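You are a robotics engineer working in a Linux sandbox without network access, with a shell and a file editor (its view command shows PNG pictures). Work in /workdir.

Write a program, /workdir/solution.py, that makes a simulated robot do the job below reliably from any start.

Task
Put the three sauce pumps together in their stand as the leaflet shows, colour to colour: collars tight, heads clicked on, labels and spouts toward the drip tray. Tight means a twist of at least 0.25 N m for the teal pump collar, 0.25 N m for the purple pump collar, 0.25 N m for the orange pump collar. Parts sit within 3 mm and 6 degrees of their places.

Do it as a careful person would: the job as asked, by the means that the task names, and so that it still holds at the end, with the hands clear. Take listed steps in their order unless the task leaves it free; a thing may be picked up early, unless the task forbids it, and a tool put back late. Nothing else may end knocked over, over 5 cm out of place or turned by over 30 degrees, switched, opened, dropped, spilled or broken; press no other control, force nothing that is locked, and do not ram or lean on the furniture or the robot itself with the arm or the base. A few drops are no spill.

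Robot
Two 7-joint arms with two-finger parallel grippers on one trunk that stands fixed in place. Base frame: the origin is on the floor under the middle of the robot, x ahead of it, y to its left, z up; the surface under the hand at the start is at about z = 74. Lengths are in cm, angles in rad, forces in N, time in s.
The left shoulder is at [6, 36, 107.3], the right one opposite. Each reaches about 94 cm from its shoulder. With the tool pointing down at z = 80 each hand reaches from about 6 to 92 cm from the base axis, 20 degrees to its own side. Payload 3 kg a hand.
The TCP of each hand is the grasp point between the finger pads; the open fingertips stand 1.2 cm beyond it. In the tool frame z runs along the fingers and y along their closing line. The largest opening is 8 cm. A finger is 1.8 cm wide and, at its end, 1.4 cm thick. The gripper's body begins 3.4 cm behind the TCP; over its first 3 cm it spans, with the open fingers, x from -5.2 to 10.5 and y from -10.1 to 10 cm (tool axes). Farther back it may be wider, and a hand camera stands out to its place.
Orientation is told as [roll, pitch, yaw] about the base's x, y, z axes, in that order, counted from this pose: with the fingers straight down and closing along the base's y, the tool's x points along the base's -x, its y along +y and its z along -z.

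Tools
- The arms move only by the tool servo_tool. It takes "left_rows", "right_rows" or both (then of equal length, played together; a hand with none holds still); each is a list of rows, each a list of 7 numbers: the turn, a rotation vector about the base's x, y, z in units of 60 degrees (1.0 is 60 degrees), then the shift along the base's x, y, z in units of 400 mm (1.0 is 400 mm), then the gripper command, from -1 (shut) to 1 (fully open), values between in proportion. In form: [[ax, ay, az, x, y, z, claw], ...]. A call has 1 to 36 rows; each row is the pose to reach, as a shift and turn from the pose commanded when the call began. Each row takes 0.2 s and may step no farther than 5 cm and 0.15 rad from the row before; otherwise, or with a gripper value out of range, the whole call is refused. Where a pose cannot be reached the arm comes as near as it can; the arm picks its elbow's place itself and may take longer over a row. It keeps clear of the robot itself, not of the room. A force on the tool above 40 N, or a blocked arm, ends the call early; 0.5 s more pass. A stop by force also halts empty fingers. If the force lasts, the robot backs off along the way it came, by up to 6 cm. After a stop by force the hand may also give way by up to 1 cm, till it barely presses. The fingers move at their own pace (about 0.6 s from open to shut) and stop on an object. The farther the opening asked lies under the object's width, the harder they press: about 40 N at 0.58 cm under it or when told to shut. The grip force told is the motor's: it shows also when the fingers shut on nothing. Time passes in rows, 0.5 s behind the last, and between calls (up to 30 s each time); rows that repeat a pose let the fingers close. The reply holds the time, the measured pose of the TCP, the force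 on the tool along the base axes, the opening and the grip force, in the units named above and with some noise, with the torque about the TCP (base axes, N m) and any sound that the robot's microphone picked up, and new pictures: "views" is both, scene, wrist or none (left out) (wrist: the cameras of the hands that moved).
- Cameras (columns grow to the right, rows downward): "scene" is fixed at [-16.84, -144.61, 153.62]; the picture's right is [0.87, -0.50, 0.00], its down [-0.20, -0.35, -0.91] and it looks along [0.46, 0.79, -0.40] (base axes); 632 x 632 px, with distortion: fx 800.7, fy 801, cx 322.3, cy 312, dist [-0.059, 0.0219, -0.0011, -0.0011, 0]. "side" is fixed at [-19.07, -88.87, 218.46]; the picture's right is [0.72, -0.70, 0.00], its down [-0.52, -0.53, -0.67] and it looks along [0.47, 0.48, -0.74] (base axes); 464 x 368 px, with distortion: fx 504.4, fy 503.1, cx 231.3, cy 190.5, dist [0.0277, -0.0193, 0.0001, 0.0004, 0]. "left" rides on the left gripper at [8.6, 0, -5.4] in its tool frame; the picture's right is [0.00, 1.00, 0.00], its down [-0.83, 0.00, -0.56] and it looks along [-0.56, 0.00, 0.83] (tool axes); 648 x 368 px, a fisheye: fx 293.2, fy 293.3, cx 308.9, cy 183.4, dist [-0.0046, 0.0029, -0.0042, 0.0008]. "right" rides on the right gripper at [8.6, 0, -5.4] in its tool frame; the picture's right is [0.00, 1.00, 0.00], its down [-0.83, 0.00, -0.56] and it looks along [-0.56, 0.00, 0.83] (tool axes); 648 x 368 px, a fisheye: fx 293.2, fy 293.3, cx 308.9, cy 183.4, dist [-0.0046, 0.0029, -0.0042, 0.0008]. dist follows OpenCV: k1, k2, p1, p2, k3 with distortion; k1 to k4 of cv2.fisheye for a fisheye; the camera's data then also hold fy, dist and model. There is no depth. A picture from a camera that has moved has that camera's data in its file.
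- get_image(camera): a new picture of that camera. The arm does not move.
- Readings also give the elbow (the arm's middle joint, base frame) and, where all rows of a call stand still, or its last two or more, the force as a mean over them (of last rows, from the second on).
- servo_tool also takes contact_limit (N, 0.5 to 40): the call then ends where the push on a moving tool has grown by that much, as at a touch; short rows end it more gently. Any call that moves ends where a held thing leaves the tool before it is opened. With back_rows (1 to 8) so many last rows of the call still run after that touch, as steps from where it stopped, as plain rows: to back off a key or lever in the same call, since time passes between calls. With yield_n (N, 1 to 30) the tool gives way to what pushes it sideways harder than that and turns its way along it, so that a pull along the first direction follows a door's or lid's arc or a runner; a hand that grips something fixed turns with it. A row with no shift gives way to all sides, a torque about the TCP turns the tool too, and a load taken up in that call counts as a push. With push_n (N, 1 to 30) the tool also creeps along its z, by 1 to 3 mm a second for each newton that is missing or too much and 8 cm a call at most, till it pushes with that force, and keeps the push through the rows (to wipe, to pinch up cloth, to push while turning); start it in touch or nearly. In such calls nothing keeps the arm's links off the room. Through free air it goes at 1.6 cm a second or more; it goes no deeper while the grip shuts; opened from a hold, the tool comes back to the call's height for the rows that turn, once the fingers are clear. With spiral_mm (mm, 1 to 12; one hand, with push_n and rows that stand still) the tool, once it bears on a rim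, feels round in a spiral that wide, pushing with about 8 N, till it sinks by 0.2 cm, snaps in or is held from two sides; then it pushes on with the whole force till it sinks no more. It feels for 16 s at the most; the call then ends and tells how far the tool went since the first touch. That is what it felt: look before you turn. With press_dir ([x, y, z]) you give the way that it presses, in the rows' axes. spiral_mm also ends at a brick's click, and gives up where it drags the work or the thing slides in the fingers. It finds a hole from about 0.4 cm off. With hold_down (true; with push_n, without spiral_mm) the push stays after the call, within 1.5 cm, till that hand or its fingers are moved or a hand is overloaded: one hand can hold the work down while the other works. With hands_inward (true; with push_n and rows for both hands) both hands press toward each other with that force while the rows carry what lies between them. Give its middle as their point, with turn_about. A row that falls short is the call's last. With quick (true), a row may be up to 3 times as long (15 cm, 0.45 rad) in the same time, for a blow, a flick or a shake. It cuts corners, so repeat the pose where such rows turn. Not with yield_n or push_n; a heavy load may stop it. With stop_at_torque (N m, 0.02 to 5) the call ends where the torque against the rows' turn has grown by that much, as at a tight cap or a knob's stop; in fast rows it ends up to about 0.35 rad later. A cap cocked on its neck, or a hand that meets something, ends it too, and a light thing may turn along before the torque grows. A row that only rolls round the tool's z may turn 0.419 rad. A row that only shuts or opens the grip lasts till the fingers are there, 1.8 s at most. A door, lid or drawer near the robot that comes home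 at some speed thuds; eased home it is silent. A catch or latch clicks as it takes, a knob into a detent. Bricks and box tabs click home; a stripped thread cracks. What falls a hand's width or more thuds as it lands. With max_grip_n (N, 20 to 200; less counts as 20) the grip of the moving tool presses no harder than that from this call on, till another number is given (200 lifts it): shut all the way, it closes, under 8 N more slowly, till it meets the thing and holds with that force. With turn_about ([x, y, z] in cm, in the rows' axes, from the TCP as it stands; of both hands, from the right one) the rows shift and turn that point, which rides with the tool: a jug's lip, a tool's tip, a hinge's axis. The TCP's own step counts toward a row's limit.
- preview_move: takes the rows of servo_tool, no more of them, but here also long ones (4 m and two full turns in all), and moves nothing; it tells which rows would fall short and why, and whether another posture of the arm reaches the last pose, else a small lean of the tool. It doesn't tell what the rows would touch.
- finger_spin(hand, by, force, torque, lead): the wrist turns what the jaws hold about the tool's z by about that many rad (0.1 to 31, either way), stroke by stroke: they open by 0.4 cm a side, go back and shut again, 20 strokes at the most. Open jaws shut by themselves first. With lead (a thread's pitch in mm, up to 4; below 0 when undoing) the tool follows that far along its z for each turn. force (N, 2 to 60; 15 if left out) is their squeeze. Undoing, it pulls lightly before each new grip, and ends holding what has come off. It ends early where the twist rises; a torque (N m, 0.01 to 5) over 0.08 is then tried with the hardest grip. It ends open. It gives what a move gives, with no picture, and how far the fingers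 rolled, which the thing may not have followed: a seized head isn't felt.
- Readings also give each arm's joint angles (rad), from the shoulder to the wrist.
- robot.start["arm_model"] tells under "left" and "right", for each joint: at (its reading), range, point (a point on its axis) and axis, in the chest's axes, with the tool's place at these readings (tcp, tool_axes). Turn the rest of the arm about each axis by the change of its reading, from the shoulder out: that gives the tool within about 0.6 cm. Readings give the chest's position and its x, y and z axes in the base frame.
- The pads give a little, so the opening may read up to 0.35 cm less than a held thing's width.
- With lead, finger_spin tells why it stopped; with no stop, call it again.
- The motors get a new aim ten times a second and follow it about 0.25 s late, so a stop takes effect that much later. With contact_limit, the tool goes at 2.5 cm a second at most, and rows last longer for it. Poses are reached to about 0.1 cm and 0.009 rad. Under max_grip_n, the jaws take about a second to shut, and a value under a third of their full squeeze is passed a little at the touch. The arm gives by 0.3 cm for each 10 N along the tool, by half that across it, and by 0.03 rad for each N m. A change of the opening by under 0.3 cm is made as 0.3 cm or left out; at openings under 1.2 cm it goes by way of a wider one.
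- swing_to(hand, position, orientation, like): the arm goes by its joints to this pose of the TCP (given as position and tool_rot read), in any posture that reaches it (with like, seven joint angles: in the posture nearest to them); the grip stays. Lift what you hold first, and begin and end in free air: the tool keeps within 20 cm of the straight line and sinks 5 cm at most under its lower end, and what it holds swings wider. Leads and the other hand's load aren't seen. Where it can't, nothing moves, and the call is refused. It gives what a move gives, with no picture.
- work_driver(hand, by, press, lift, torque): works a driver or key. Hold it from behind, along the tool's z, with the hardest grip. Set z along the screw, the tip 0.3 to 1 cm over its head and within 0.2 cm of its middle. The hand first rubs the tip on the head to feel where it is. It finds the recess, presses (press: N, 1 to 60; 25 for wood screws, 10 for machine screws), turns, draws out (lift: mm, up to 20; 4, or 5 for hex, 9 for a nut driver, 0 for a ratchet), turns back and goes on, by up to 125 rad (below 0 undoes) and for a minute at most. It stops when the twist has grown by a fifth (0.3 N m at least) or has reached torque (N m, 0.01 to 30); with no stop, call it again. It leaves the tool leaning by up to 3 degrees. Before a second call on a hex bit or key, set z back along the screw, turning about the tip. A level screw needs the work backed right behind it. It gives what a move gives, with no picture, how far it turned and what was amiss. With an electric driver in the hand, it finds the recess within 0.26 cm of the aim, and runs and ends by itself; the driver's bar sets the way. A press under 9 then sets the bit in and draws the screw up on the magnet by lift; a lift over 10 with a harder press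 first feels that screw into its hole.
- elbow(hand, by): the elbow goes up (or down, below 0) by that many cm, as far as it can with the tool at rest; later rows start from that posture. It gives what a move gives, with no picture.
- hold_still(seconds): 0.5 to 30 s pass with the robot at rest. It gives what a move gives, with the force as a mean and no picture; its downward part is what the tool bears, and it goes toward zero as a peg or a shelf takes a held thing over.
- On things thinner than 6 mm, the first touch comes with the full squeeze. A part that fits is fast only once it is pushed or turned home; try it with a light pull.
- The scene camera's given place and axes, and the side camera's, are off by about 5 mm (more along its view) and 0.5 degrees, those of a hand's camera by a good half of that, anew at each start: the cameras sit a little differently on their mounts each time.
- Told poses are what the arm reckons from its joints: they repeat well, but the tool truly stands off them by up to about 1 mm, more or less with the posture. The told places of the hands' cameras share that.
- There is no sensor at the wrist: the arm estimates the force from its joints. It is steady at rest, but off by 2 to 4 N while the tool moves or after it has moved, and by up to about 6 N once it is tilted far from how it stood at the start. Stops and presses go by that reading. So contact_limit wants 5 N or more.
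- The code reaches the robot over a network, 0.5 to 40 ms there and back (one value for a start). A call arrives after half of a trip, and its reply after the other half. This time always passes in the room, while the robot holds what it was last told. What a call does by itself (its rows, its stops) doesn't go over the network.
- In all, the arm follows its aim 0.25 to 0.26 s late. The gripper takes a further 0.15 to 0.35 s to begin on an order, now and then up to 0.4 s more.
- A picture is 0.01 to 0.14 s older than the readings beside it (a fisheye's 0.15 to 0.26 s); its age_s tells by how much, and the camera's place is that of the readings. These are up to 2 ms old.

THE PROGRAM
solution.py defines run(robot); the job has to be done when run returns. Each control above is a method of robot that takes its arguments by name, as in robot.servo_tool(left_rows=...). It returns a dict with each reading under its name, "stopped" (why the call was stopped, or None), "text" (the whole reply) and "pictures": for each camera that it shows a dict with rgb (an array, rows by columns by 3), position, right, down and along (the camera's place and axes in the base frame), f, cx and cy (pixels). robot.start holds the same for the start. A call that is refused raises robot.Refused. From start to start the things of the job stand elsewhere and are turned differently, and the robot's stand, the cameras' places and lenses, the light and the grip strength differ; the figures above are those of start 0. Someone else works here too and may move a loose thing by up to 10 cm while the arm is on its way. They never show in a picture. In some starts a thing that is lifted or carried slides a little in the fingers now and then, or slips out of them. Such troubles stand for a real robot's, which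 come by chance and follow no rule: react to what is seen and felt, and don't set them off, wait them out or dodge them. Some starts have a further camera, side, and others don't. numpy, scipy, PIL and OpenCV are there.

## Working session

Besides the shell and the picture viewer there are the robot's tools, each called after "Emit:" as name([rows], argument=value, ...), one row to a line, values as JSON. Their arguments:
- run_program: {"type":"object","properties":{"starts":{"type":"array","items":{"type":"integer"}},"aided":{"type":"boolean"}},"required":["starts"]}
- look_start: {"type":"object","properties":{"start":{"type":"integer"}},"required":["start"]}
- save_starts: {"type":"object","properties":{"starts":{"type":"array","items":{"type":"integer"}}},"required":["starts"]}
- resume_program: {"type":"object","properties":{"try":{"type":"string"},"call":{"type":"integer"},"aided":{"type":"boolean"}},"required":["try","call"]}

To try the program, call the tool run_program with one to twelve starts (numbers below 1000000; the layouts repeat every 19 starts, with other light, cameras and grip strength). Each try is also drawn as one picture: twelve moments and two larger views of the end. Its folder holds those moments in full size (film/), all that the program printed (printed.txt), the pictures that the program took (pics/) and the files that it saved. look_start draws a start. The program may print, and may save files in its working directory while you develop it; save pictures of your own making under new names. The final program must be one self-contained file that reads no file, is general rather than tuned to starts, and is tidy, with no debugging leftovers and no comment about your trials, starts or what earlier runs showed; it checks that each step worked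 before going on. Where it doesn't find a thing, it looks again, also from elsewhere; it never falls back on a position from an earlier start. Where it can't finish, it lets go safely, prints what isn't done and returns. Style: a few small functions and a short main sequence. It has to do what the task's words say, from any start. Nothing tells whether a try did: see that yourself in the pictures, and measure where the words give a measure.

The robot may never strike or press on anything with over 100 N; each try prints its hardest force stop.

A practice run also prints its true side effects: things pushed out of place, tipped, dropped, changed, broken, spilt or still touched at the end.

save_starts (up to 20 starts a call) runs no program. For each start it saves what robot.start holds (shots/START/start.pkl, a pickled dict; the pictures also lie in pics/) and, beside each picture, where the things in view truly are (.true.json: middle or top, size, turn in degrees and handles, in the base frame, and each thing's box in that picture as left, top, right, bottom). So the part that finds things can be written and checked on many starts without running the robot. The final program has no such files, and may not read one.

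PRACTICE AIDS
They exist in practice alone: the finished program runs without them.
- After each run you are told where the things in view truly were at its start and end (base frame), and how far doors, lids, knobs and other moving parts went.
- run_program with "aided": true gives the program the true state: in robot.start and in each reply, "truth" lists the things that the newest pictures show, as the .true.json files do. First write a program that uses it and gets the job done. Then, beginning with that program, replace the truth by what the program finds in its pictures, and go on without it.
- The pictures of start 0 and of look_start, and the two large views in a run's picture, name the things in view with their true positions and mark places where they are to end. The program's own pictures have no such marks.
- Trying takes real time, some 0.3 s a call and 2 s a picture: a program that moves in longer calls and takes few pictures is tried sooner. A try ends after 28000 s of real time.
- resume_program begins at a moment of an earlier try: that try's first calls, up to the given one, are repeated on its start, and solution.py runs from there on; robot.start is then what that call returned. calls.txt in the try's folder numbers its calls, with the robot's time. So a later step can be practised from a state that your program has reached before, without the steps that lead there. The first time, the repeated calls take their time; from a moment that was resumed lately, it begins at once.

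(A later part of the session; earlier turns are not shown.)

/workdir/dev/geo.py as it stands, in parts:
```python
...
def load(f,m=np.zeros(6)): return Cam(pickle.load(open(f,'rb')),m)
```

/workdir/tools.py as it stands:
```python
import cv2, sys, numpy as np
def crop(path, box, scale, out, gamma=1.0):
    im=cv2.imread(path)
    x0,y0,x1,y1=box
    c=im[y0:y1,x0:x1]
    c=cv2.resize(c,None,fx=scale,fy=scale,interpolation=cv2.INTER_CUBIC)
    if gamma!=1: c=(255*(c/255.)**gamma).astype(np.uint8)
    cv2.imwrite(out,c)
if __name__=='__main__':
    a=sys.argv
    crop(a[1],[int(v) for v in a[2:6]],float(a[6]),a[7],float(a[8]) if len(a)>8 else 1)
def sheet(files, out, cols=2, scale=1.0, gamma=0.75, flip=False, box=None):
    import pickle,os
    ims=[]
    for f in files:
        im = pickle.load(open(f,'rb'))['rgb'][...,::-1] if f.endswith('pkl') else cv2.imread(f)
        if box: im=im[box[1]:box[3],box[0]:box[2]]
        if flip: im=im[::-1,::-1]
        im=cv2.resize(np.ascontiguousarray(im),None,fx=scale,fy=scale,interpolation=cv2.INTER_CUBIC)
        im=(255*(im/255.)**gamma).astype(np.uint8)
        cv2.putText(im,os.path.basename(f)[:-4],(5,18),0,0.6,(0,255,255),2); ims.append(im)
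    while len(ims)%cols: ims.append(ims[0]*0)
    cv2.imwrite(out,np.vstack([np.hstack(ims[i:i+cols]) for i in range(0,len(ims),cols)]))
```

```bash
cd /workdir && cat dev/ba.py dev/meas.py dev/ex7.py && cat shots/0/pics/000_right.true.json | head -100
```

```text
from geo import *
import sys
d='/workdir/runs/005_start0/'
sift=cv2.SIFT_create(contrastThreshold=0.015, enable_precise_upscale=True)
for side,names in (('R',[d+f'sR{i}.pkl' for i in range(7)]+[d+n+'.pkl' for n in 'col0 head1 head2 tube0'.split()]),('L',[d+f'sL{i}.pkl' for i in (0,1,4,6)]+glob.glob('/workdir/runs/006_start0/sL*.pkl')+glob.glob('/workdir/runs/006_start0/tray*.pkl')+[d+f'bot{i}.pkl' for i in range(4)]+[d+f'tray{i}.pkl' for i in (0,3)])):
    cams=[load(n) for n in names]

    F=[sift.detectAndCompute(cv2.cvtColor(c.rgb,cv2.COLOR_RGB2GRAY),None) for c in cams]
    M=[]
    for i in range(len(cams)):
        for j in range(i):
            if np.linalg.norm(cams[i].c-cams[j].c)<3: continue
            m=cv2.BFMatcher().knnMatch(F[i][1],F[j][1],k=2)
            m=[a for a,b in m if a.distance<0.75*b.distance]
            if not m: continue
            a=np.array([F[i][0][x.queryIdx].pt for x in m]); b=np.array([F[j][0][x.trainIdx].pt for x in m])
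            ok=np.linalg.norm(a-b,axis=1)>4
            M.append([i,j,cams[i].local(a[ok]),cams[j].local(b[ok])])
    def res(m,each=False):
        for c in cams: c.set(m)
        out=[]
        for i,j,a,b in M:
            a=a@cams[i].A.T;b=b@cams[j].A.T;t=cams[i].c-cams[j].c
            na=np.cross(t,a);nb=np.cross(t,b)
            out.append(293*(na*b).sum(1)/np.sqrt((na**2).sum(1)+(nb**2).sum(1)))
        return out if each else np.concatenate(out)
    for x,r in zip(M,res(np.zeros(6),1)):
        ok=abs(r)<8; x[2]=x[2][ok];x[3]=x[3][ok]
    s=least_squares(res,np.zeros(6),loss='cauchy',f_scale=0.5,x_scale=[1,1,1,.05,.05,.05])
    r=res(s.x); print(side,len(r),np.median(abs(res(np.zeros(6)))),np.median(abs(r)),s.x[:3].round(3),np.degrees(s.x[3:]).round(3))
    np.save(f'/workdir/tmp/mount{side}.npy',s.x)

from geo import *
def grid(c,o,ex,ey,w,h,res,gamma=0.7,gain=1.0):
    nx,ny=int(w/res),int(h/res)
    im=c.ortho(o,ex,-np.array(ey,float),nx,ny,res)[...,::-1].copy()
    im=np.clip(255*gain*(im/255.)**gamma,0,255).astype(np.uint8)
    for i in range(-int(w/2),int(w/2)+1):
        x=int(round(nx/2+i/res)); cv2.putText(im,str(i),(x-5,14),0,0.45,(0,0,255))
        for j in range(-int(h/2),int(h/2)+1):
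            y=int(round(ny/2-j/res)); cv2.drawMarker(im,(x,y),(0,0,255),0,5,1)
            if i==0: cv2.putText(im,str(j),(2,y+4),0,0.45,(0,0,255))
    return im
def hs(ims):
    h=max(i.shape[0] for i in ims); return np.hstack([np.pad(i,((0,h-i.shape[0]),(0,4),(0,0))) for i in ims])
def vs(ims):
    w=max(i.shape[1] for i in ims); return np.vstack([np.pad(i,((0,4),(0,w-i.shape[1]),(0,0))) for i in ims])
mR=np.load('/workdir/tmp/mountR.npy');mL=np.load('/workdir/tmp/mountL.npy')
def run(robot):
    L,H = Hand(robot,'left'),Hand(robot,'right')
    T={}
    def upd(h,tag=None):
        for t in h.pic(tag)['truth']: T[t['name']]=t
    def pr(*ns): print('   ',[(n,T[n]['centre'],T[n]['yaw'],T[n]['tilt']) for n in ns])
    C=lambda n:np.array(T[n]['centre'])
    Z=np.array([0,0,1.])
    S=np.array([67,-9,74.])
    P={c:S+[3.1,y,0] for c,y in (('teal',8.5),('purple',0),('orange',-8.5))}
    H.claw=0.4
    g=P['purple']+Z*12.85; H.move(g+Z*7,tool(20)); H.move(g,step=1.5,rest=1); H.grip(0,max_grip_n=200); H.show('gripped')
    for k in range(14):
        H.servo([[0,0,-0.035/1.047,0,0,0,-1]]*3); print(H.last['right_tool_rot'][2],H.moment,H.force)
        if k%5==4: upd(H); pr('purple pump collar','purple tasting bottle','pump stand')
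    H.grip(5.6); H.move(H.p+Z*8); H.move([60,-30,98],tool()); upd(H)
    for c,pitch in (('purple',0),('teal',15)):
        n=c+' pump head'; yaw=T[n]['yaw']+90; R=tool(yaw,pitch); H.claw=0.2
        H.move([*C(n)[:2],96],R); H.move(C(n)+Z*8,R,rest=2); upd(H)
        g=C(n)+Z*1.1+rotz(np.radians(yaw))@[2.35,0,0]; H.move(g+Z*3,R); H.move(g,R,step=1,rest=1); H.grip(0); H.show('head gripped')
        H.move(g+Z*18,R,rest=2); upd(H,'h_hand'+c); pr(n)
        R=tool(0,pitch); g=P[c]+Z*(15.8+2.4); H.move(g+Z*3,R); H.move(g+Z*0.6,R,rest=2); H.show('over'); upd(H,'h_over'+c); pr(n,c+' pump tube')
        H.move(g-Z*3,R,step=0.3,contact_limit=5); H.show('down'); upd(H,'h_down'+c); pr(n,c+' pump tube')
        for k in range(14):
            H.servo([[0,0,0,0,0,-0.15/40,-1]]*2); print(H.p,H.force)
            if H.force[2]>32 or H.last['stopped']: break
        upd(H,'h_pushed'+c); pr(n,c+' pump tube')
        for k in range(10):
            H.servo([[0,0,0,0,0,0.2/40,-1]]*2); print(H.p,H.force)
            if H.force[2]<-5 or H.last['stopped']: break
        H.grip(4.4); H.move(H.p+Z*6,rest=2); upd(H,'h_done'+c); pr(n,c+' pump tube',c+' tasting bottle')
    H.look(P['purple']+Z*12,22,0,35,0,tag='final')
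{"time_s": 0.0, "things": [{"name": "teal tasting bottle", "centre": [81.6, 28.6, 80.6], "size": [5.2, 5.2, 10.8], "yaw": 94.0, "tilt": 0, "foot_top_z": [75.2, 86.0], "box": [542, 229, 589, 288]}, {"name": "teal pump tube", "centre": [77.8, -46.8, 82.8], "size": [2.8, 2.8, 12.8], "yaw": 90.0, "tilt": 0, "foot_top_z": [76.4, 89.2], "box": [188, 244, 220, 313]}, {"name": "purple tasting bottle", "centre": [79.7, 10.5, 80.6], "size": [5.2, 5.2, 10.8], "yaw": 163.0, "tilt": 0, "foot_top_z": [75.2, 86.0], "box": [490, 229, 543, 295]}, {"name": "purple pump tube", "centre": [77.8, -31.2, 82.8], "size": [2.8, 2.8, 12.8], "yaw": 90.0, "tilt": 0, "foot_top_z": [76.4, 89.2], "box": [293, 249, 314, 317]}, {"name": "orange tasting bottle", "centre": [67.3, 24.1, 80.6], "size": [5.2, 5.2, 10.8], "yaw": 100.0, "tilt": 0, "foot_top_z": [75.2, 86.0], "box": [561, 181, 609, 239]}, {"name": "orange pump tube", "centre": [77.8, -39.0, 82.8], "size": [2.8, 2.8, 12.8], "yaw": 90.0, "tilt": 0, "foot_top_z": [76.4, 89.2], "box": [239, 248, 263, 316]}, {"name": "steel drip tray", "centre": [56.4, 25.3, 76.0], "size": [22.0, 4.7, 1.6], "yaw": 111.0, "tilt": 0, "foot_top_z": [75.2, 76.8], "box": [556, 108, 633, 178]}, {"name": "teal pump collar", "centre": [69.8, -39.0, 76.2], "size": [4.0, 3.9, 2.0], "yaw": 90.0, "tilt": 0, "foot_top_z": [75.2, 77.2], "box": [238, 198, 266, 226]}, {"name": "teal pump head", "centre": [58.9, -31.2, 76.5], "size": [2.6, 7.3, 2.6], "yaw": -90.0, "tilt": 0, "foot_top_z": [75.2, 77.8], "box": [295, 121, 314, 177]}, {"name": "purple pump collar", "centre": [67.7, -47.4, 76.2], "size": [4.0, 3.9, 2.0], "yaw": 146.0, "tilt": 0, "foot_top_z": [75.2, 77.2], "box": [184, 185, 212, 214]}, {"name": "purple pump head", "centre": [56.8, -37.5, 76.5], "size": [2.6, 7.3, 2.6], "yaw":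 -132.0, "tilt": 0, "foot_top_z": [75.2, 77.8], "box": [231, 111, 273, 158]}, {"name": "orange pump collar", "centre": [70.7, -32.5, 76.2], "size": [4.0, 3.9, 2.0], "yaw": 126.0, "tilt": 0, "foot_top_z": [75.2, 77.2], "box": [283, 202, 309, 230]}, {"name": "orange pump head", "centre": [59.0, -46.8, 76.5], "size": [2.6, 7.3, 2.6], "yaw": -90.0, "tilt": 0, "foot_top_z": [75.2, 77.8], "box": [180, 124, 203, 176]}, {"name": "grey bottle board", "centre": [68.1, 20.5, 74.6], "size": [24.0, 29.0, 1.2], "yaw": -89.0, "tilt": 0, "foot_top_z": [74.0, 75.2], "box": [493, 113, 608, 253]}, {"name": "grey parts board", "centre": [67.3, -39.0, 79.6], "size": [24.0, 29.0, 11.2], "yaw": -90.0, "tilt": 0, "foot_top_z": [74.0, 85.2], "box": [157, 96, 338, 300]}, {"name": "pump stand", "centre": [67.0, -9.0, 75.5], "size": [25.0, 13.8, 3.0], "yaw": -90.0, "tilt": 0, "foot_top_z": [74.0, 77.0], "box": [364, 149, 519, 236]}]}
```

View /workdir/tmp/sheet0a.png

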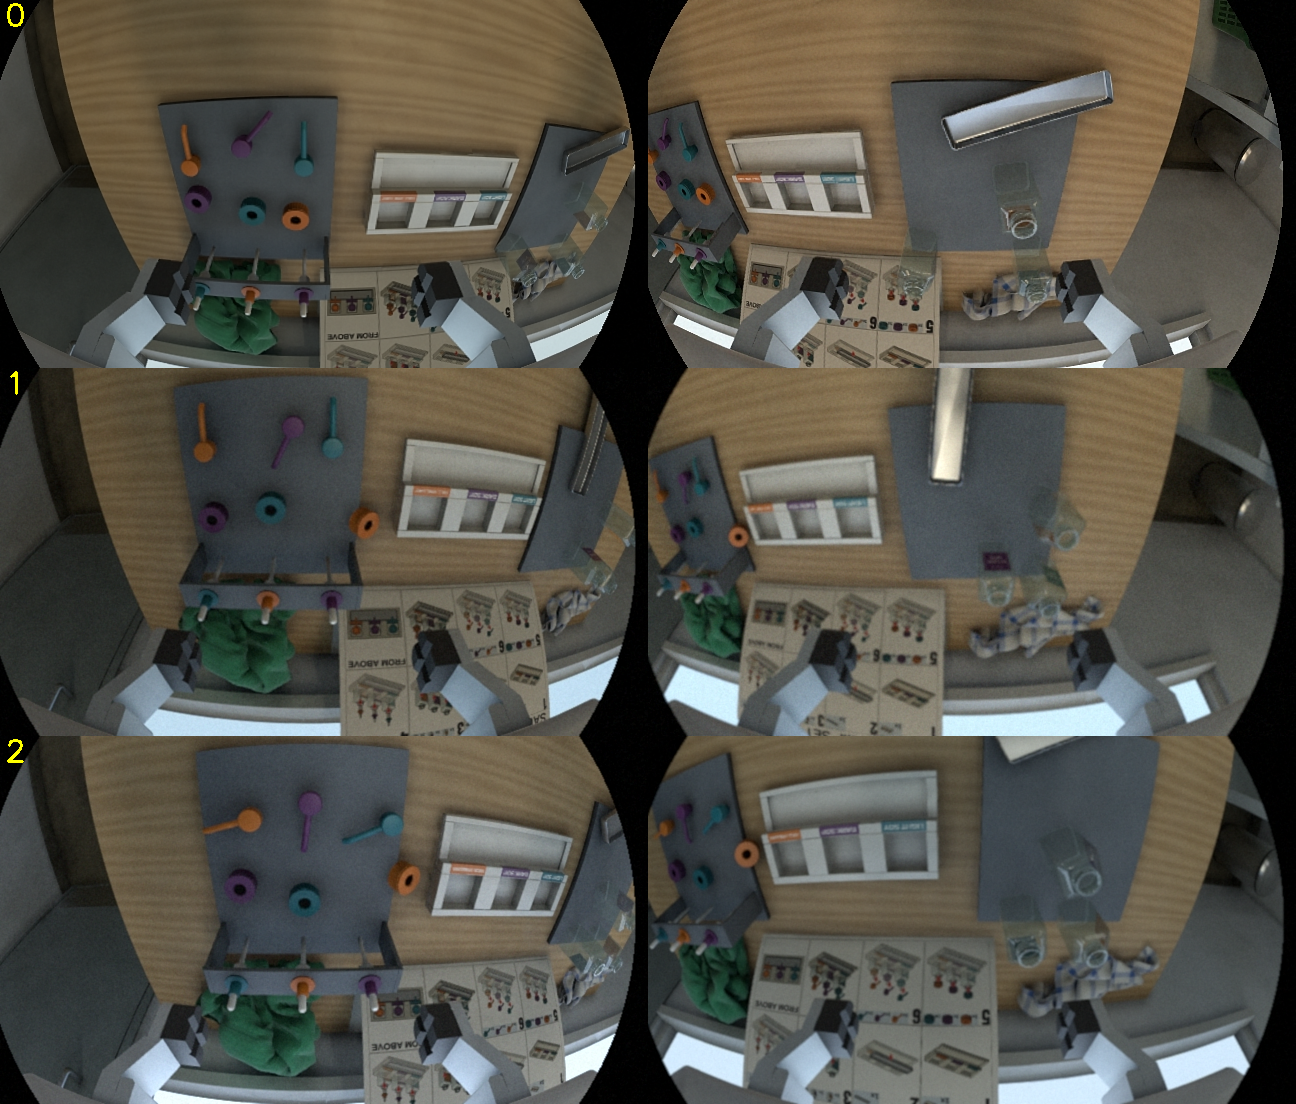

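```bash
cd /workdir && python - <<'E'
import json,pickle,numpy as np,glob
for s in range(19):
    T={}
    for f in glob.glob(f'shots/{s}/pics/*.true.json'):
        for t in json.load(open(f))['things']: T[t['name']]=t
    st=pickle.load(open(f'shots/{s}/start.pkl','rb'))
    print(s,'stand',T['pump stand']['centre'][:2],'L',st['left_position'],'R',st['right_position'], 'chest',st['chest position'])
    def f(n):
        t=T.get(n)
        return f"{t['centre'][0]:.0f},{t['centre'][1]:.0f},{t['centre'][2]:.1f}/{t['yaw']:.0f}"+(f"/T{t['tilt']}" if t['tilt'] else '') if t else '?'
    for k in ('tasting bottle','pump collar','pump head'):
        print('   ',k[-6:],'  '.join(f(c+' '+k) for c in ('teal','purple','orange')))
    print('    tray',f('steel drip tray'),'bb',f('grey bottle board'),'pb',f('grey parts board'))
print(T.keys())
E
```

```text
0 stand [67.0, -9.0] L [53.26, 16.12, 104.4] R [49.87, -30.71, 104.9] chest [0.0, 0.0, 107.32]
    bottle 82,29,80.6/94  80,10,80.6/163  67,24,80.6/100
    collar 70,-39,76.2/90  68,-47,76.2/146  71,-32,76.2/126
    p head 59,-31,76.5/-90  57,-38,76.5/-132  59,-47,76.5/-90
    tray 56,25,76.0/111 bb 68,20,74.6/-89 pb 67,-39,79.6/-90
1 stand [67.0, 6.0] L [57.92, 30.44, 109.44] R [61.18, -19.16, 106.29] chest [-0.01, 0.01, 107.3]
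    bottle 80,44,80.6/-117  77,36,80.6/-90  68,44,80.6/67
    collar 70,-24,76.2/90  71,-32,76.2/126  72,-11,75.9/166/T31
    p head 59,-16,76.5/-90  61,-22,76.5/64  59,-32,76.5/-90
    tray 53,30,76.0/-5 bb 68,34,74.6/-88 pb 67,-24,79.6/-90
2 stand [67.0, 6.0] L [65.8, 21.05, 105.5] R [61.69, -23.26, 103.39] chest [-0.02, 0.0, 107.31]
    bottle 80,30,80.6/101  70,34,80.6/-154  80,39,80.6/-169
    collar 72,-24,76.2/67  70,-32,76.2/90  69,-11,75.8/-80/T28
    p head 62,-16,76.5/26  62,-23,76.5/83  62,-32,76.5/12
    tray 52,36,75.9/-63/T9 bb 67,36,74.6/-90 pb 67,-24,79.6/-90
3 stand [72.0, -4.0] L [59.42, 17.31, 102.69] R [54.07, -32.16, 103.81] chest [0.0, 0.02, 107.31]
    bottle 85,32,80.6/-12  73,16,80.6/-174  74,46,76.6/-158/T90
    collar 73,-45,76.2/-49  66,-47,75.7/73/T25  73,-21,76.0/106/T38
    p head 75,-32,76.5/-2  65,-33,76.5/34  64,-42,76.5/-90
    tray 64,26,76.0/-89 bb 73,26,74.6/-89 pb 72,-34,79.6/-90
4 stand [67.0, 1.0] L [60.74, 14.81, 101.18] R [56.05, -24.54, 108.97] chest [0.01, 0.0, 107.31]
    bottle 70,23,80.6/144  80,40,80.6/-90  67,43,80.6/35
    collar 72,-20,76.2/107  73,-35,76.2/110  65,-16,76.0/-95/T35
    p head 66,-42,76.5/0  60,-28,76.5/170  59,-37,76.5/-90
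    tray 52,27,75.9/100/T15 bb 67,31,74.6/-90 pb 67,-29,79.6/-90
5 stand [67.0, -4.0] L [48.65, 18.34, 108.53] R [55.28, -32.75, 107.14] chest [0.01, -0.01, 107.3]
    bottle 79,29,80.6/156  66,19,80.6/-163  76,17,80.6/174
    collar 70,-34,76.2/90  68,-44,76.2/176  67,-22,76.2/-166
    p head 59,-26,76.5/-90  60,-34,76.5/116  70,-28,76.5/87
    tray 58,30,76.0/88 bb 67,26,74.6/-90 pb 67,-34,79.6/-90
6 stand [67.0, -4.0] L [66.9, 13.73, 101.63] R [54.78, -38.95, 108.9] chest [-0.01, -0.01, 107.28]
    bottle 77,17,80.6/137  66,25,80.6/59  79,46,76.6/8/T90
    collar 67,-34,76.2/-31  70,-42,76.2/90  72,-21,76.0/-46/T39
    p head 63,-19,74.9/-167/T92  59,-34,76.5/-90  61,-42,76.5/-90
    tray 55,32,76.0/-97 bb 67,27,74.6/-97 pb 67,-34,79.6/-90Traceback (most recent call last):
  File "<stdin>", line 7, in <module>
KeyError: 'pump stand'
```

```bash
cd /workdir && ls shots/7 shots/7/pics; python - <<'E'
import json,pickle,numpy as np,glob
for s in range(7,19):
    T={}
    for f in glob.glob(f'shots/{s}/pics/*.true.json'):
        for t in json.load(open(f))['things']: T[t['name']]=t
    if not T: print(s,'none'); continue
    st=pickle.load(open(f'shots/{s}/start.pkl','rb'))
    print(s,'stand',T['pump stand']['centre'][:2],'L',st['left_position'],'R',st['right_position'])
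    def f(n):
        t=T.get(n)
        return f"{t['centre'][0]:.0f},{t['centre'][1]:.0f},{t['centre'][2]:.1f}/{t['yaw']:.0f}"+(f"/T{t['tilt']}" if t['tilt'] else '') if t else '?'
    for k in ('tasting bottle','pump collar','pump head'):
        print('   ',k[-6:],'  '.join(f(c+' '+k) for c in ('teal','purple','orange')))
    print('    tray',f('steel drip tray'),'bb',f('grey bottle board'),'pb',f('grey parts board'))
print(T.keys())
E
nproc; cat runs/010_start0/calls.txt | head -5; ls runs/010_start0 runs/010_start0/*/ | head -60
```

```text
shots/7:
pics
start.pkl

shots/7/pics:
000_left.json
000_left.png
000_left.true.json
000_right.json
000_right.png
000_right.true.json
000_scene.json
000_scene.png
000_scene.true.json
000_side.json
000_side.png
000_side.true.json
2
1 1.6 s servo_tool
2 3.9 s servo_tool
3 5.0 s servo_tool
4 5.9 s servo_tool
5 7.1 s servo_tool
runs/010_start0:
calls.txt
film
film.png
final.pkl
h_donepurple.pkl
h_doneteal.pkl
h_downpurple.pkl
h_downteal.pkl
h_handpurple.pkl
h_handteal.pkl
h_overpurple.pkl
h_overteal.pkl
h_pushedpurple.pkl
h_pushedteal.pkl
pics
printed.txt
solution.py

runs/010_start0/film/:
00_169s.png
01_178s.png
02_209s.png
03_227s.png
04_256s.png
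05_276s.png
06_307s.png
07_385s.png
08_407s.png
09_428s.png
10_475s.png
11_493s.png

runs/010_start0/pics/:
225_right.json
225_right.png
231_right.json
231_right.png
240_right.json
240_right.png
243_right.json
243_right.png
248_right.json
248_right.png
251_right.json
251_right.png
253_right.json
253_right.png
269_right.json
269_right.png
283_right.json
283_right.png
286_right.json
286_right.png
291_right.json
291_right.png
294_right.json
294_right.png
296_right.json
296_right.pngTraceback (most recent call last):
  File "<stdin>", line 8, in <module>
KeyError: 'pump stand'
```

```bash
cd /workdir && python - <<'E'
import json,pickle,numpy as np,glob
for s in range(7,19):
    T={}
    for f in glob.glob(f'shots/{s}/pics/*.true.json'):
        for t in json.load(open(f))['things']: T[t['name']]=t
    st=pickle.load(open(f'shots/{s}/start.pkl','rb'))
    def f(n):
        t=T.get(n)
        return f"{t['centre'][0]:.0f},{t['centre'][1]:.0f},{t['centre'][2]:.1f}/{t['yaw']:.0f}"+(f"/T{t['tilt']}" if t['tilt'] else '') if t else '?'
    print(s,'stand',f('pump stand'),'L',st['left_position'],'R',st['right_position'], [k for k in T if 'stand' in k or 'board' in k])
    for k in ('tasting bottle','pump collar','pump head'):
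        print('   ',k[-6:],'  '.join(f(c+' '+k) for c in ('teal','purple','orange')))
    print('    tray',f('steel drip tray'),'bb',f('grey bottle board'),'pb',f('grey parts board'))
print(T.keys())
E
```

```text
7 stand ? L [40.63, 5.86, 111.06] R [47.89, -31.3, 106.99] ['grey parts board']
    bottle 72,10,79.1/90/T62  68,46,76.6/3/T90  80,35,80.6/-163
    collar 69,-37,76.2/-105  70,-44,76.2/-111  67,-26,76.2/67
    p head 59,-26,76.5/-90  60,-34,76.5/84  59,-42,76.5/-90
    tray 53,32,76.0/-23/T6 bb ? pb 67,-34,79.6/-90
8 stand 67,6,75.5/-90 L [49.15, 15.22, 105.38] R [52.13, -20.22, 104.44] ['grey parts board', 'pump stand', 'grey bottle board']
    bottle 69,27,80.6/-171  77,26,80.6/174  69,45,80.6/77
    collar 68,-20,76.2/54  67,-32,76.2/-123  68,-11,75.9/130/T33
    p head 61,-14,76.5/-11  59,-24,76.5/-90  59,-32,76.5/-90
    tray 54,34,76.0/75 bb 68,36,74.6/-94 pb 67,-24,79.6/-90
9 stand 67,6,75.5/-90 L [56.11, 24.53, 105.18] R [47.2, -21.66, 105.46] ['grey bottle board', 'grey parts board', 'pump stand']
    bottle 72,32,80.6/-116  67,46,80.6/81  77,45,80.6/-179
    collar 68,-29,76.2/-122  71,-35,76.2/-102  70,-17,76.2/90
    p head 64,-12,75.3/87  59,-25,76.5/-90  59,-32,76.5/-90
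    tray 56,35,76.0/-117 bb 67,36,74.6/-90 pb 67,-25,79.6/-90
10 stand 72,1,75.5/-90 L [64.53, 18.71, 104.37] R [46.62, -25.66, 105.42] ['grey bottle board', 'pump stand', 'grey parts board']
    bottle 80,42,80.6/-102  79,25,80.6/2  71,41,80.6/-170
    collar 75,-31,76.2/-59  72,-38,76.2/100  74,-16,75.8/134/T27
    p head 67,-22,76.5/-147  64,-30,76.5/-88  64,-38,76.5/-88
    tray 64,36,76.0/-83 bb 73,32,74.6/-87 pb 72,-30,79.6/-88
11 stand 72,-4,75.5/-90 L [68.68, 11.67, 106.96] R [57.82, -34.38, 110.65] ['grey bottle board', 'pump stand', 'grey parts board']
    bottle 76,27,80.6/-92  67,15,80.6/-22  86,25,80.6/84
    collar 75,-34,76.2/90  72,-42,76.2/31  74,-26,76.2/169
    p head 65,-26,76.5/-73  64,-34,76.5/-90  64,-42,76.5/-90
    tray 58,26,76.0/88 bb 72,26,74.6/-90 pb 72,-34,79.6/-90
12 stand 67,1,75.5/-90 L [64.13, 24.82, 104.97] R [58.1, -32.26, 110.46] ['grey bottle board', 'grey parts board', 'pump stand']
    bottle 74,42,80.6/78  77,30,80.6/-52  64,41,80.6/-170
    collar 73,-28,76.2/-177  68,-42,75.9/159/T34  63,-16,75.8/-99/T27
    p head 59,-21,76.5/-90  59,-29,76.5/167  59,-37,76.5/-90
    tray 54,30,76.0/-6 bb 68,31,74.6/-91 pb 67,-29,79.6/-90
13 stand 67,1,75.5/-90 L [57.43, 19.45, 100.75] R [61.15, -23.76, 101.26] ['grey parts board', 'grey bottle board', 'pump stand']
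    bottle 79,33,80.6/58  68,18,80.6/-87  71,36,80.6/58
    collar 72,-30,76.2/23  72,-37,76.2/135  68,-16,75.8/-169/T27
    p head 59,-21,76.5/-90  59,-29,76.5/-90  61,-37,76.5/-62
    tray 53,33,76.0/63 bb 67,30,74.6/-88 pb 67,-29,79.6/-90
14 stand 67,-9,75.5/-90 L [47.96, 7.34, 103.81] R [51.08, -41.34, 110.38] ['grey bottle board', 'pump stand', 'grey parts board']
    bottle 69,29,80.6/-105  79,12,80.6/-122  81,30,80.6/-96
    collar 72,-40,76.2/-80  67,-50,76.2/-162  67,-29,76.2/-34
    p head 59,-31,76.5/-90  60,-40,76.5/-135  59,-47,76.5/-90
    tray 54,19,76.0/-146 bb 68,22,74.6/-87 pb 67,-39,79.6/-90
15 stand 67,6,75.5/-90 L [59.21, 24.66, 108.46] R [59.32, -22.36, 108.34] ['grey parts board', 'grey bottle board', 'pump stand']
    bottle 69,37,80.6/120  76,28,80.6/-162  71,47,80.6/-135
    collar 66,-22,76.2/-65  70,-32,76.2/90  69,-13,76.2/-99
    p head 61,-13,76.5/-84  60,-20,76.5/-176  62,-37,76.5/-33
    tray 55,38,76.0/103 bb 67,36,74.6/-90 pb 67,-24,79.6/-90
16 stand 67,6,75.5/-90 L [50.81, 16.36, 104.31] R [47.5, -23.29, 101.9] ['grey parts board', 'pump stand', 'grey bottle board']
    bottle 80,38,80.6/160  71,37,80.6/91  73,47,80.6/12
    collar 67,-22,76.2/-97  70,-34,75.8/104/T26  70,-11,76.2/-44
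    p head 62,-12,76.5/-91  59,-21,76.5/-92  62,-31,76.5/-40
    tray 54,32,76.0/-107 bb 68,36,74.6/-87 pb 67,-21,79.6/-92
17 stand 67,6,75.5/-90 L [59.37, 23.38, 107.92] R [49.88, -16.27, 100.42] ['grey parts board', 'grey bottle board', 'pump stand']
    bottle 80,42,80.6/-123  69,32,80.6/-142  81,33,80.6/-114
    collar 69,-23,76.2/44  68,-32,76.2/8  71,-14,76.2/87
    p head 59,-16,76.5/-90  59,-24,76.5/-90  59,-32,76.5/-90
    tray 61,39,76.0/82 bb 67,36,74.6/-93 pb 67,-24,79.6/-90
18 stand 67,6,75.5/-90 L [48.11, 18.38, 110.96] R [49.8, -20.61, 107.89] ['grey parts board', 'pump stand', 'grey bottle board']
    bottle 79,33,80.6/146  65,26,80.6/-117  79,43,80.6/177
    collar 70,-24,76.2/90  70,-32,76.2/90  68,-15,76.2/162
    p head 59,-16,76.5/-90  59,-24,76.5/-90  59,-32,76.5/-90
    tray 57,39,76.0/86 bb 68,35,74.6/-91 pb 67,-24,79.6/-90
dict_keys(['teal tasting bottle', 'teal pump tube', 'purple tasting bottle', 'purple pump tube', 'orange tasting bottle', 'orange pump tube', 'steel drip tray', 'teal pump collar', 'teal pump head', 'purple pump collar', 'purple pump head', 'orange pump collar', 'orange pump head', 'grey parts board', 'pump stand', 'grey bottle board'])
```

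```bash
cd /workdir && python - <<'E'
from tools import *
sheet(['shots/7/pics/000_left.png','shots/7/pics/000_right.png','shots/6/pics/000_left.png','shots/6/pics/000_right.png','shots/3/pics/000_left.png','shots/3/pics/000_right.png'],'tmp/a.png',2,1.3,0.75,True)
E
ls runs/002_start7 runs/002_start7/pics; cat shots/7/pics/000_left.true.json
```

```text
runs/002_start7:
pics

runs/002_start7/pics:
000_left.json
000_left.png
000_right.json
000_right.png
000_scene.json
000_scene.png
000_side.json
000_side.png
{"time_s": 0.0, "things": [{"name": "teal tasting bottle", "centre": [71.7, 10.2, 79.1], "size": [5.2, 5.2, 10.8], "yaw": 90.0, "tilt": 62, "foot_top_z": [73.9, 84.3], "box": [305, 228, 365, 269]}, {"name": "teal pump tube", "centre": [77.8, -41.8, 82.8], "size": [2.8, 2.8, 12.8], "yaw": 90.0, "tilt": 0, "foot_top_z": [76.4, 89.2], "box": [85, 244, 120, 295]}, {"name": "purple tasting bottle", "centre": [68.3, 46.0, 76.6], "size": [5.2, 5.2, 10.8], "yaw": 3.0, "tilt": 90, "foot_top_z": [74.0, 79.2], "box": [470, 203, 520, 239]}, {"name": "purple pump tube", "centre": [77.8, -26.2, 82.8], "size": [2.8, 2.8, 12.8], "yaw": 90.0, "tilt": 0, "foot_top_z": [76.4, 89.2], "box": [142, 251, 172, 300]}, {"name": "orange tasting bottle", "centre": [80.5, 34.9, 80.6], "size": [5.2, 5.2, 10.8], "yaw": -163.0, "tilt": 0, "foot_top_z": [75.2, 86.0], "box": [426, 248, 453, 263]}, {"name": "orange pump tube", "centre": [77.8, -34.0, 82.8], "size": [2.8, 2.8, 12.8], "yaw": 90.0, "tilt": 0, "foot_top_z": [76.4, 89.2], "box": [110, 247, 146, 300]}, {"name": "steel drip tray", "centre": [52.8, 31.5, 76.0], "size": [22.0, 4.7, 1.6], "yaw": -23.0, "tilt": 6, "foot_top_z": [74.0, 77.9], "box": [414, 83, 505, 208]}, {"name": "teal pump collar", "centre": [69.4, -37.1, 76.2], "size": [4.0, 3.9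, 2.0], "yaw": -105.0, "tilt": 0, "foot_top_z": [75.2, 77.2], "box": [106, 212, 125, 233]}, {"name": "teal pump head", "centre": [58.9, -26.2, 76.5], "size": [2.6, 7.3, 2.6], "yaw": -90.0, "tilt": 0, "foot_top_z": [75.2, 77.8], "box": [132, 167, 149, 203]}, {"name": "purple pump collar", "centre": [70.4, -44.3, 76.2], "size": [4.0, 3.9, 2.0], "yaw": -111.0, "tilt": 0, "foot_top_z": [75.2, 77.2], "box": [86, 215, 104, 234]}, {"name": "purple pump head", "centre": [60.0, -34.5, 76.5], "size": [2.6, 7.3, 2.6], "yaw": 84.0, "tilt": 0, "foot_top_z": [75.2, 77.8], "box": [97, 170, 114, 203]}, {"name": "orange pump collar", "centre": [66.6, -26.2, 76.2], "size": [4.0, 3.9, 2.0], "yaw": 67.0, "tilt": 0, "foot_top_z": [75.2, 77.2], "box": [140, 203, 162, 225]}, {"name": "orange pump head", "centre": [59.0, -41.8, 76.5], "size": [2.6, 7.3, 2.6], "yaw": -90.0, "tilt": 0, "foot_top_z": [75.2, 77.8], "box": [75, 169, 92, 201]}, {"name": "grey parts board", "centre": [67.3, -34.0, 79.6], "size": [24.0, 29.0, 11.2], "yaw": -90.0, "tilt": 0, "foot_top_z": [74.0, 85.2], "box": [63, 145, 194, 294]}]}
```

View /workdir/tmp/a.png

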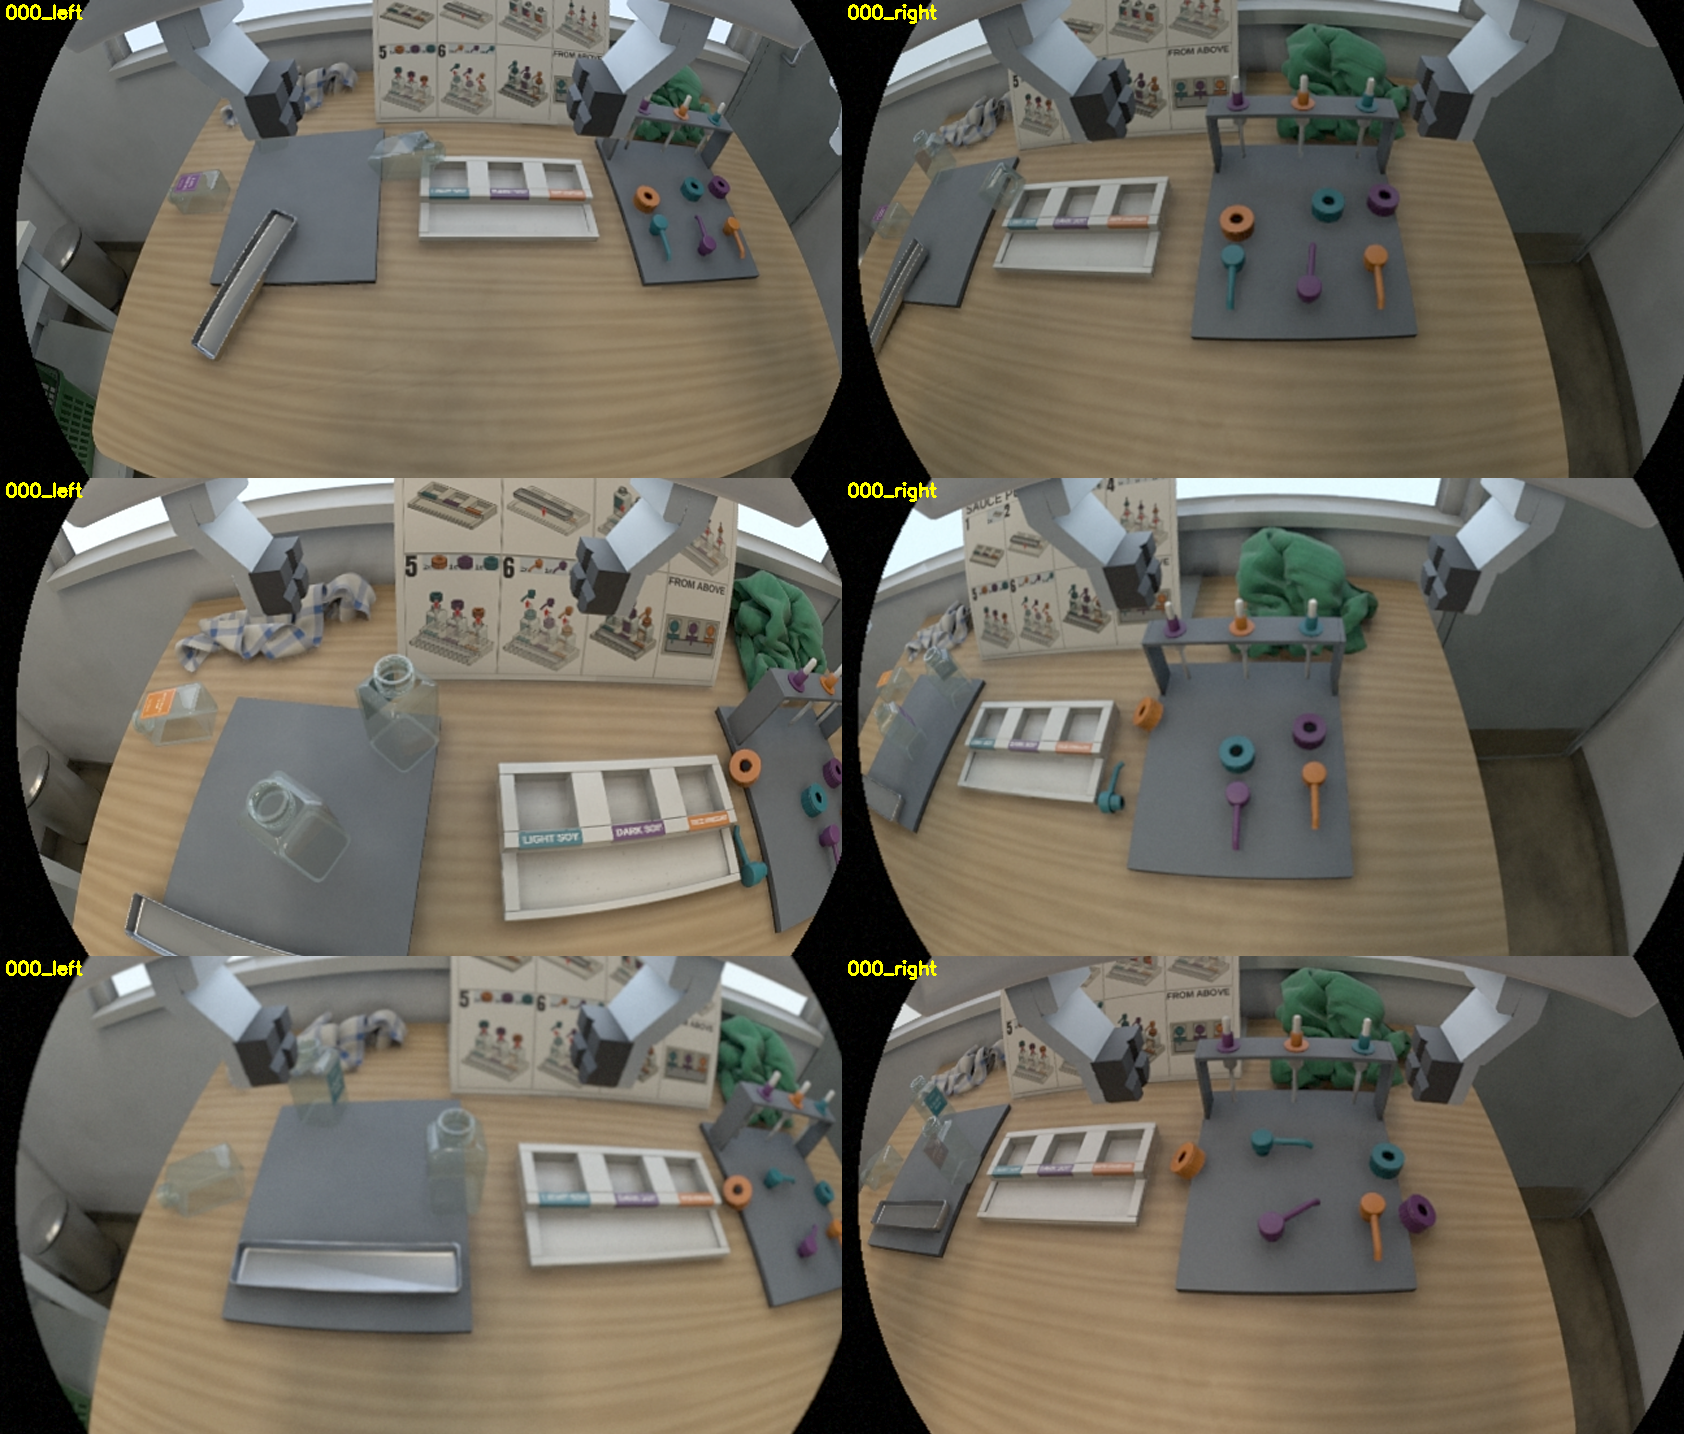

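```bash
cd /workdir && python - <<'E'
from tools import *
sheet([f'runs/005_start0/bot{i}.pkl' for i in range(6)],'tmp/a.png',2,1.4,0.75,True)
sheet([f'runs/005_start0/sR{i}.pkl' for i in range(6)],'tmp/b.png',2,1.4,0.75,True)
import pickle,numpy as np
st=pickle.load(open('shots/0/start.pkl','rb'))
import pprint; pprint.pprint(st['arm_model']['left'],width=160)
E
cat dev/ex2.py
```

```text
{'at': [0.26651, -0.07418, 0.13055, 2.22896, 0.01187, 0.98611, 0.39043],
 'axis': [[0.0, 0.0, -1.0],
          [0.2633, 0.9647, 0.0],
          [0.0716, -0.0195, -0.9972],
          [0.3863, 0.9223, 0.0097],
          [-0.7713, 0.3172, 0.5517],
          [0.3802, 0.9249, -0.0002],
          [0.0, 0.0003, 1.0]],
 'point': [[6.0, 36.0, 0.0], [6.0, 36.0, 0.0], [3.74, 36.62, 31.51], [11.33, 33.43, 32.12], [45.12, 19.43, 17.81], [45.12, 19.43, 17.81], [53.26, 16.08, 7.11]],
 'range': [[-2.86234, 2.86234], [-1.72788, 1.72788], [-2.86234, 2.86234], [0.10472, 3.03687], [-2.86234, 2.86234], [-0.57596, 3.12414], [-3.64774, 2.07694]],
 'slides': [False, False, False, False, False, False, False],
 'tcp': [53.26, 16.08, -2.89],
 'tool_axes': [[-1.0, -0.0003, 0.0], [-0.0003, 1.0, -0.0003], [0.0, -0.0003, -1.0]]}
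def run(robot):
    L,H = Hand(robot,'left'),Hand(robot,'right')
    def shot(h,tag):
        h.move(); h.pic(tag)
    L.move([50,35,105])
    for i,(yaw,pitch,d) in enumerate([(0,-15,24),(45,0,24),(90,-10,24),(150,-20,26),(-45,-10,24),(-80,-20,24),(0,15,24)]):
        H.look([67,-9,76],d,yaw,pitch,off=-8); 
        if i==0: a=H.pic(); b=H.pic(); print(a['position'],b['position'],H.last['text'])
        shot(H,f'sR{i}')
    H.move([55,-30,100],tool())
    # parts close
    H.look([78,-39,85],12,0,40,off=-10); shot(H,'tube0')
    H.look([78,-39,82],14,0,40,off=0); shot(H,'tube1')
    H.move(H.p+[0,0,8])
    H.look([78,-39,86],16,60,0,off=-5); shot(H,'tube2')
    H.look([78,-39,86],16,-50,0,off=-5); shot(H,'tube3')
    H.move([60,-35,100],tool())
    H.look([69.8,-39,76],15,0,-10,off=-10); shot(H,'col0')
    H.look([69.8,-39,76],17,0,25,off=0); shot(H,'col1')
    H.look([59,-31.2,76],14,0,-10,off=-10); shot(H,'head0')
    H.look([59,-31.2,76],14,-90,10,off=0); shot(H,'head1')
    H.look([59,-31.2,76],16,-90,25,off=5); shot(H,'head2')
    H.move([50,-35,105],tool())
    for i,(yaw,pitch,d) in enumerate([(0,-15,24),(-45,0,24),(-90,-10,24),(-150,-20,26),(45,-10,24),(80,-20,24),(0,15,24)]):
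        L.look([67,-9,76],d,yaw,pitch,off=-8); shot(L,f'sL{i}')
    L.move([55,24,105],tool())
    for i,(yaw,pitch,d) in enumerate([(10,0,17),(10,30,17),(-80,10,17),(-170,0,17),(100,10,17),(55,-20,16)]):
        L.move(L.p+[0,0,5])
        L.look([67.3,24.1,82],d,yaw,pitch,off=-5); shot(L,f'bot{i}')
    L.move([55,24,105],tool())
    for i,(yaw,pitch,d) in enumerate([(21,-20,18),(21,15,18),(-69,0,20),(100,0,20)]):
        L.look([56.4,25.3,76],d,yaw,pitch,off=-8); shot(L,f'tray{i}')
    # look at the right gripper with the left camera
    L.move([45,25,110],tool())
    H.move([55,-8,100],tool(90))
    L.look([55,-8,102],22,-90,45,off=-15); shot(L,'grip0'); print(H.p,L.p)
    H.grip(3); shot(L,'grip1'); shot(H,'self3'); print(H.width)
    H.grip(0); shot(L,'grip2'); shot(H,'self0'); print(H.width)
    H.grip(8)
    L.look([55,-8,104],32,-90,45,off=-15)
    H.move([55,-8,100],tool(0)); shot(L,'grip3')
```

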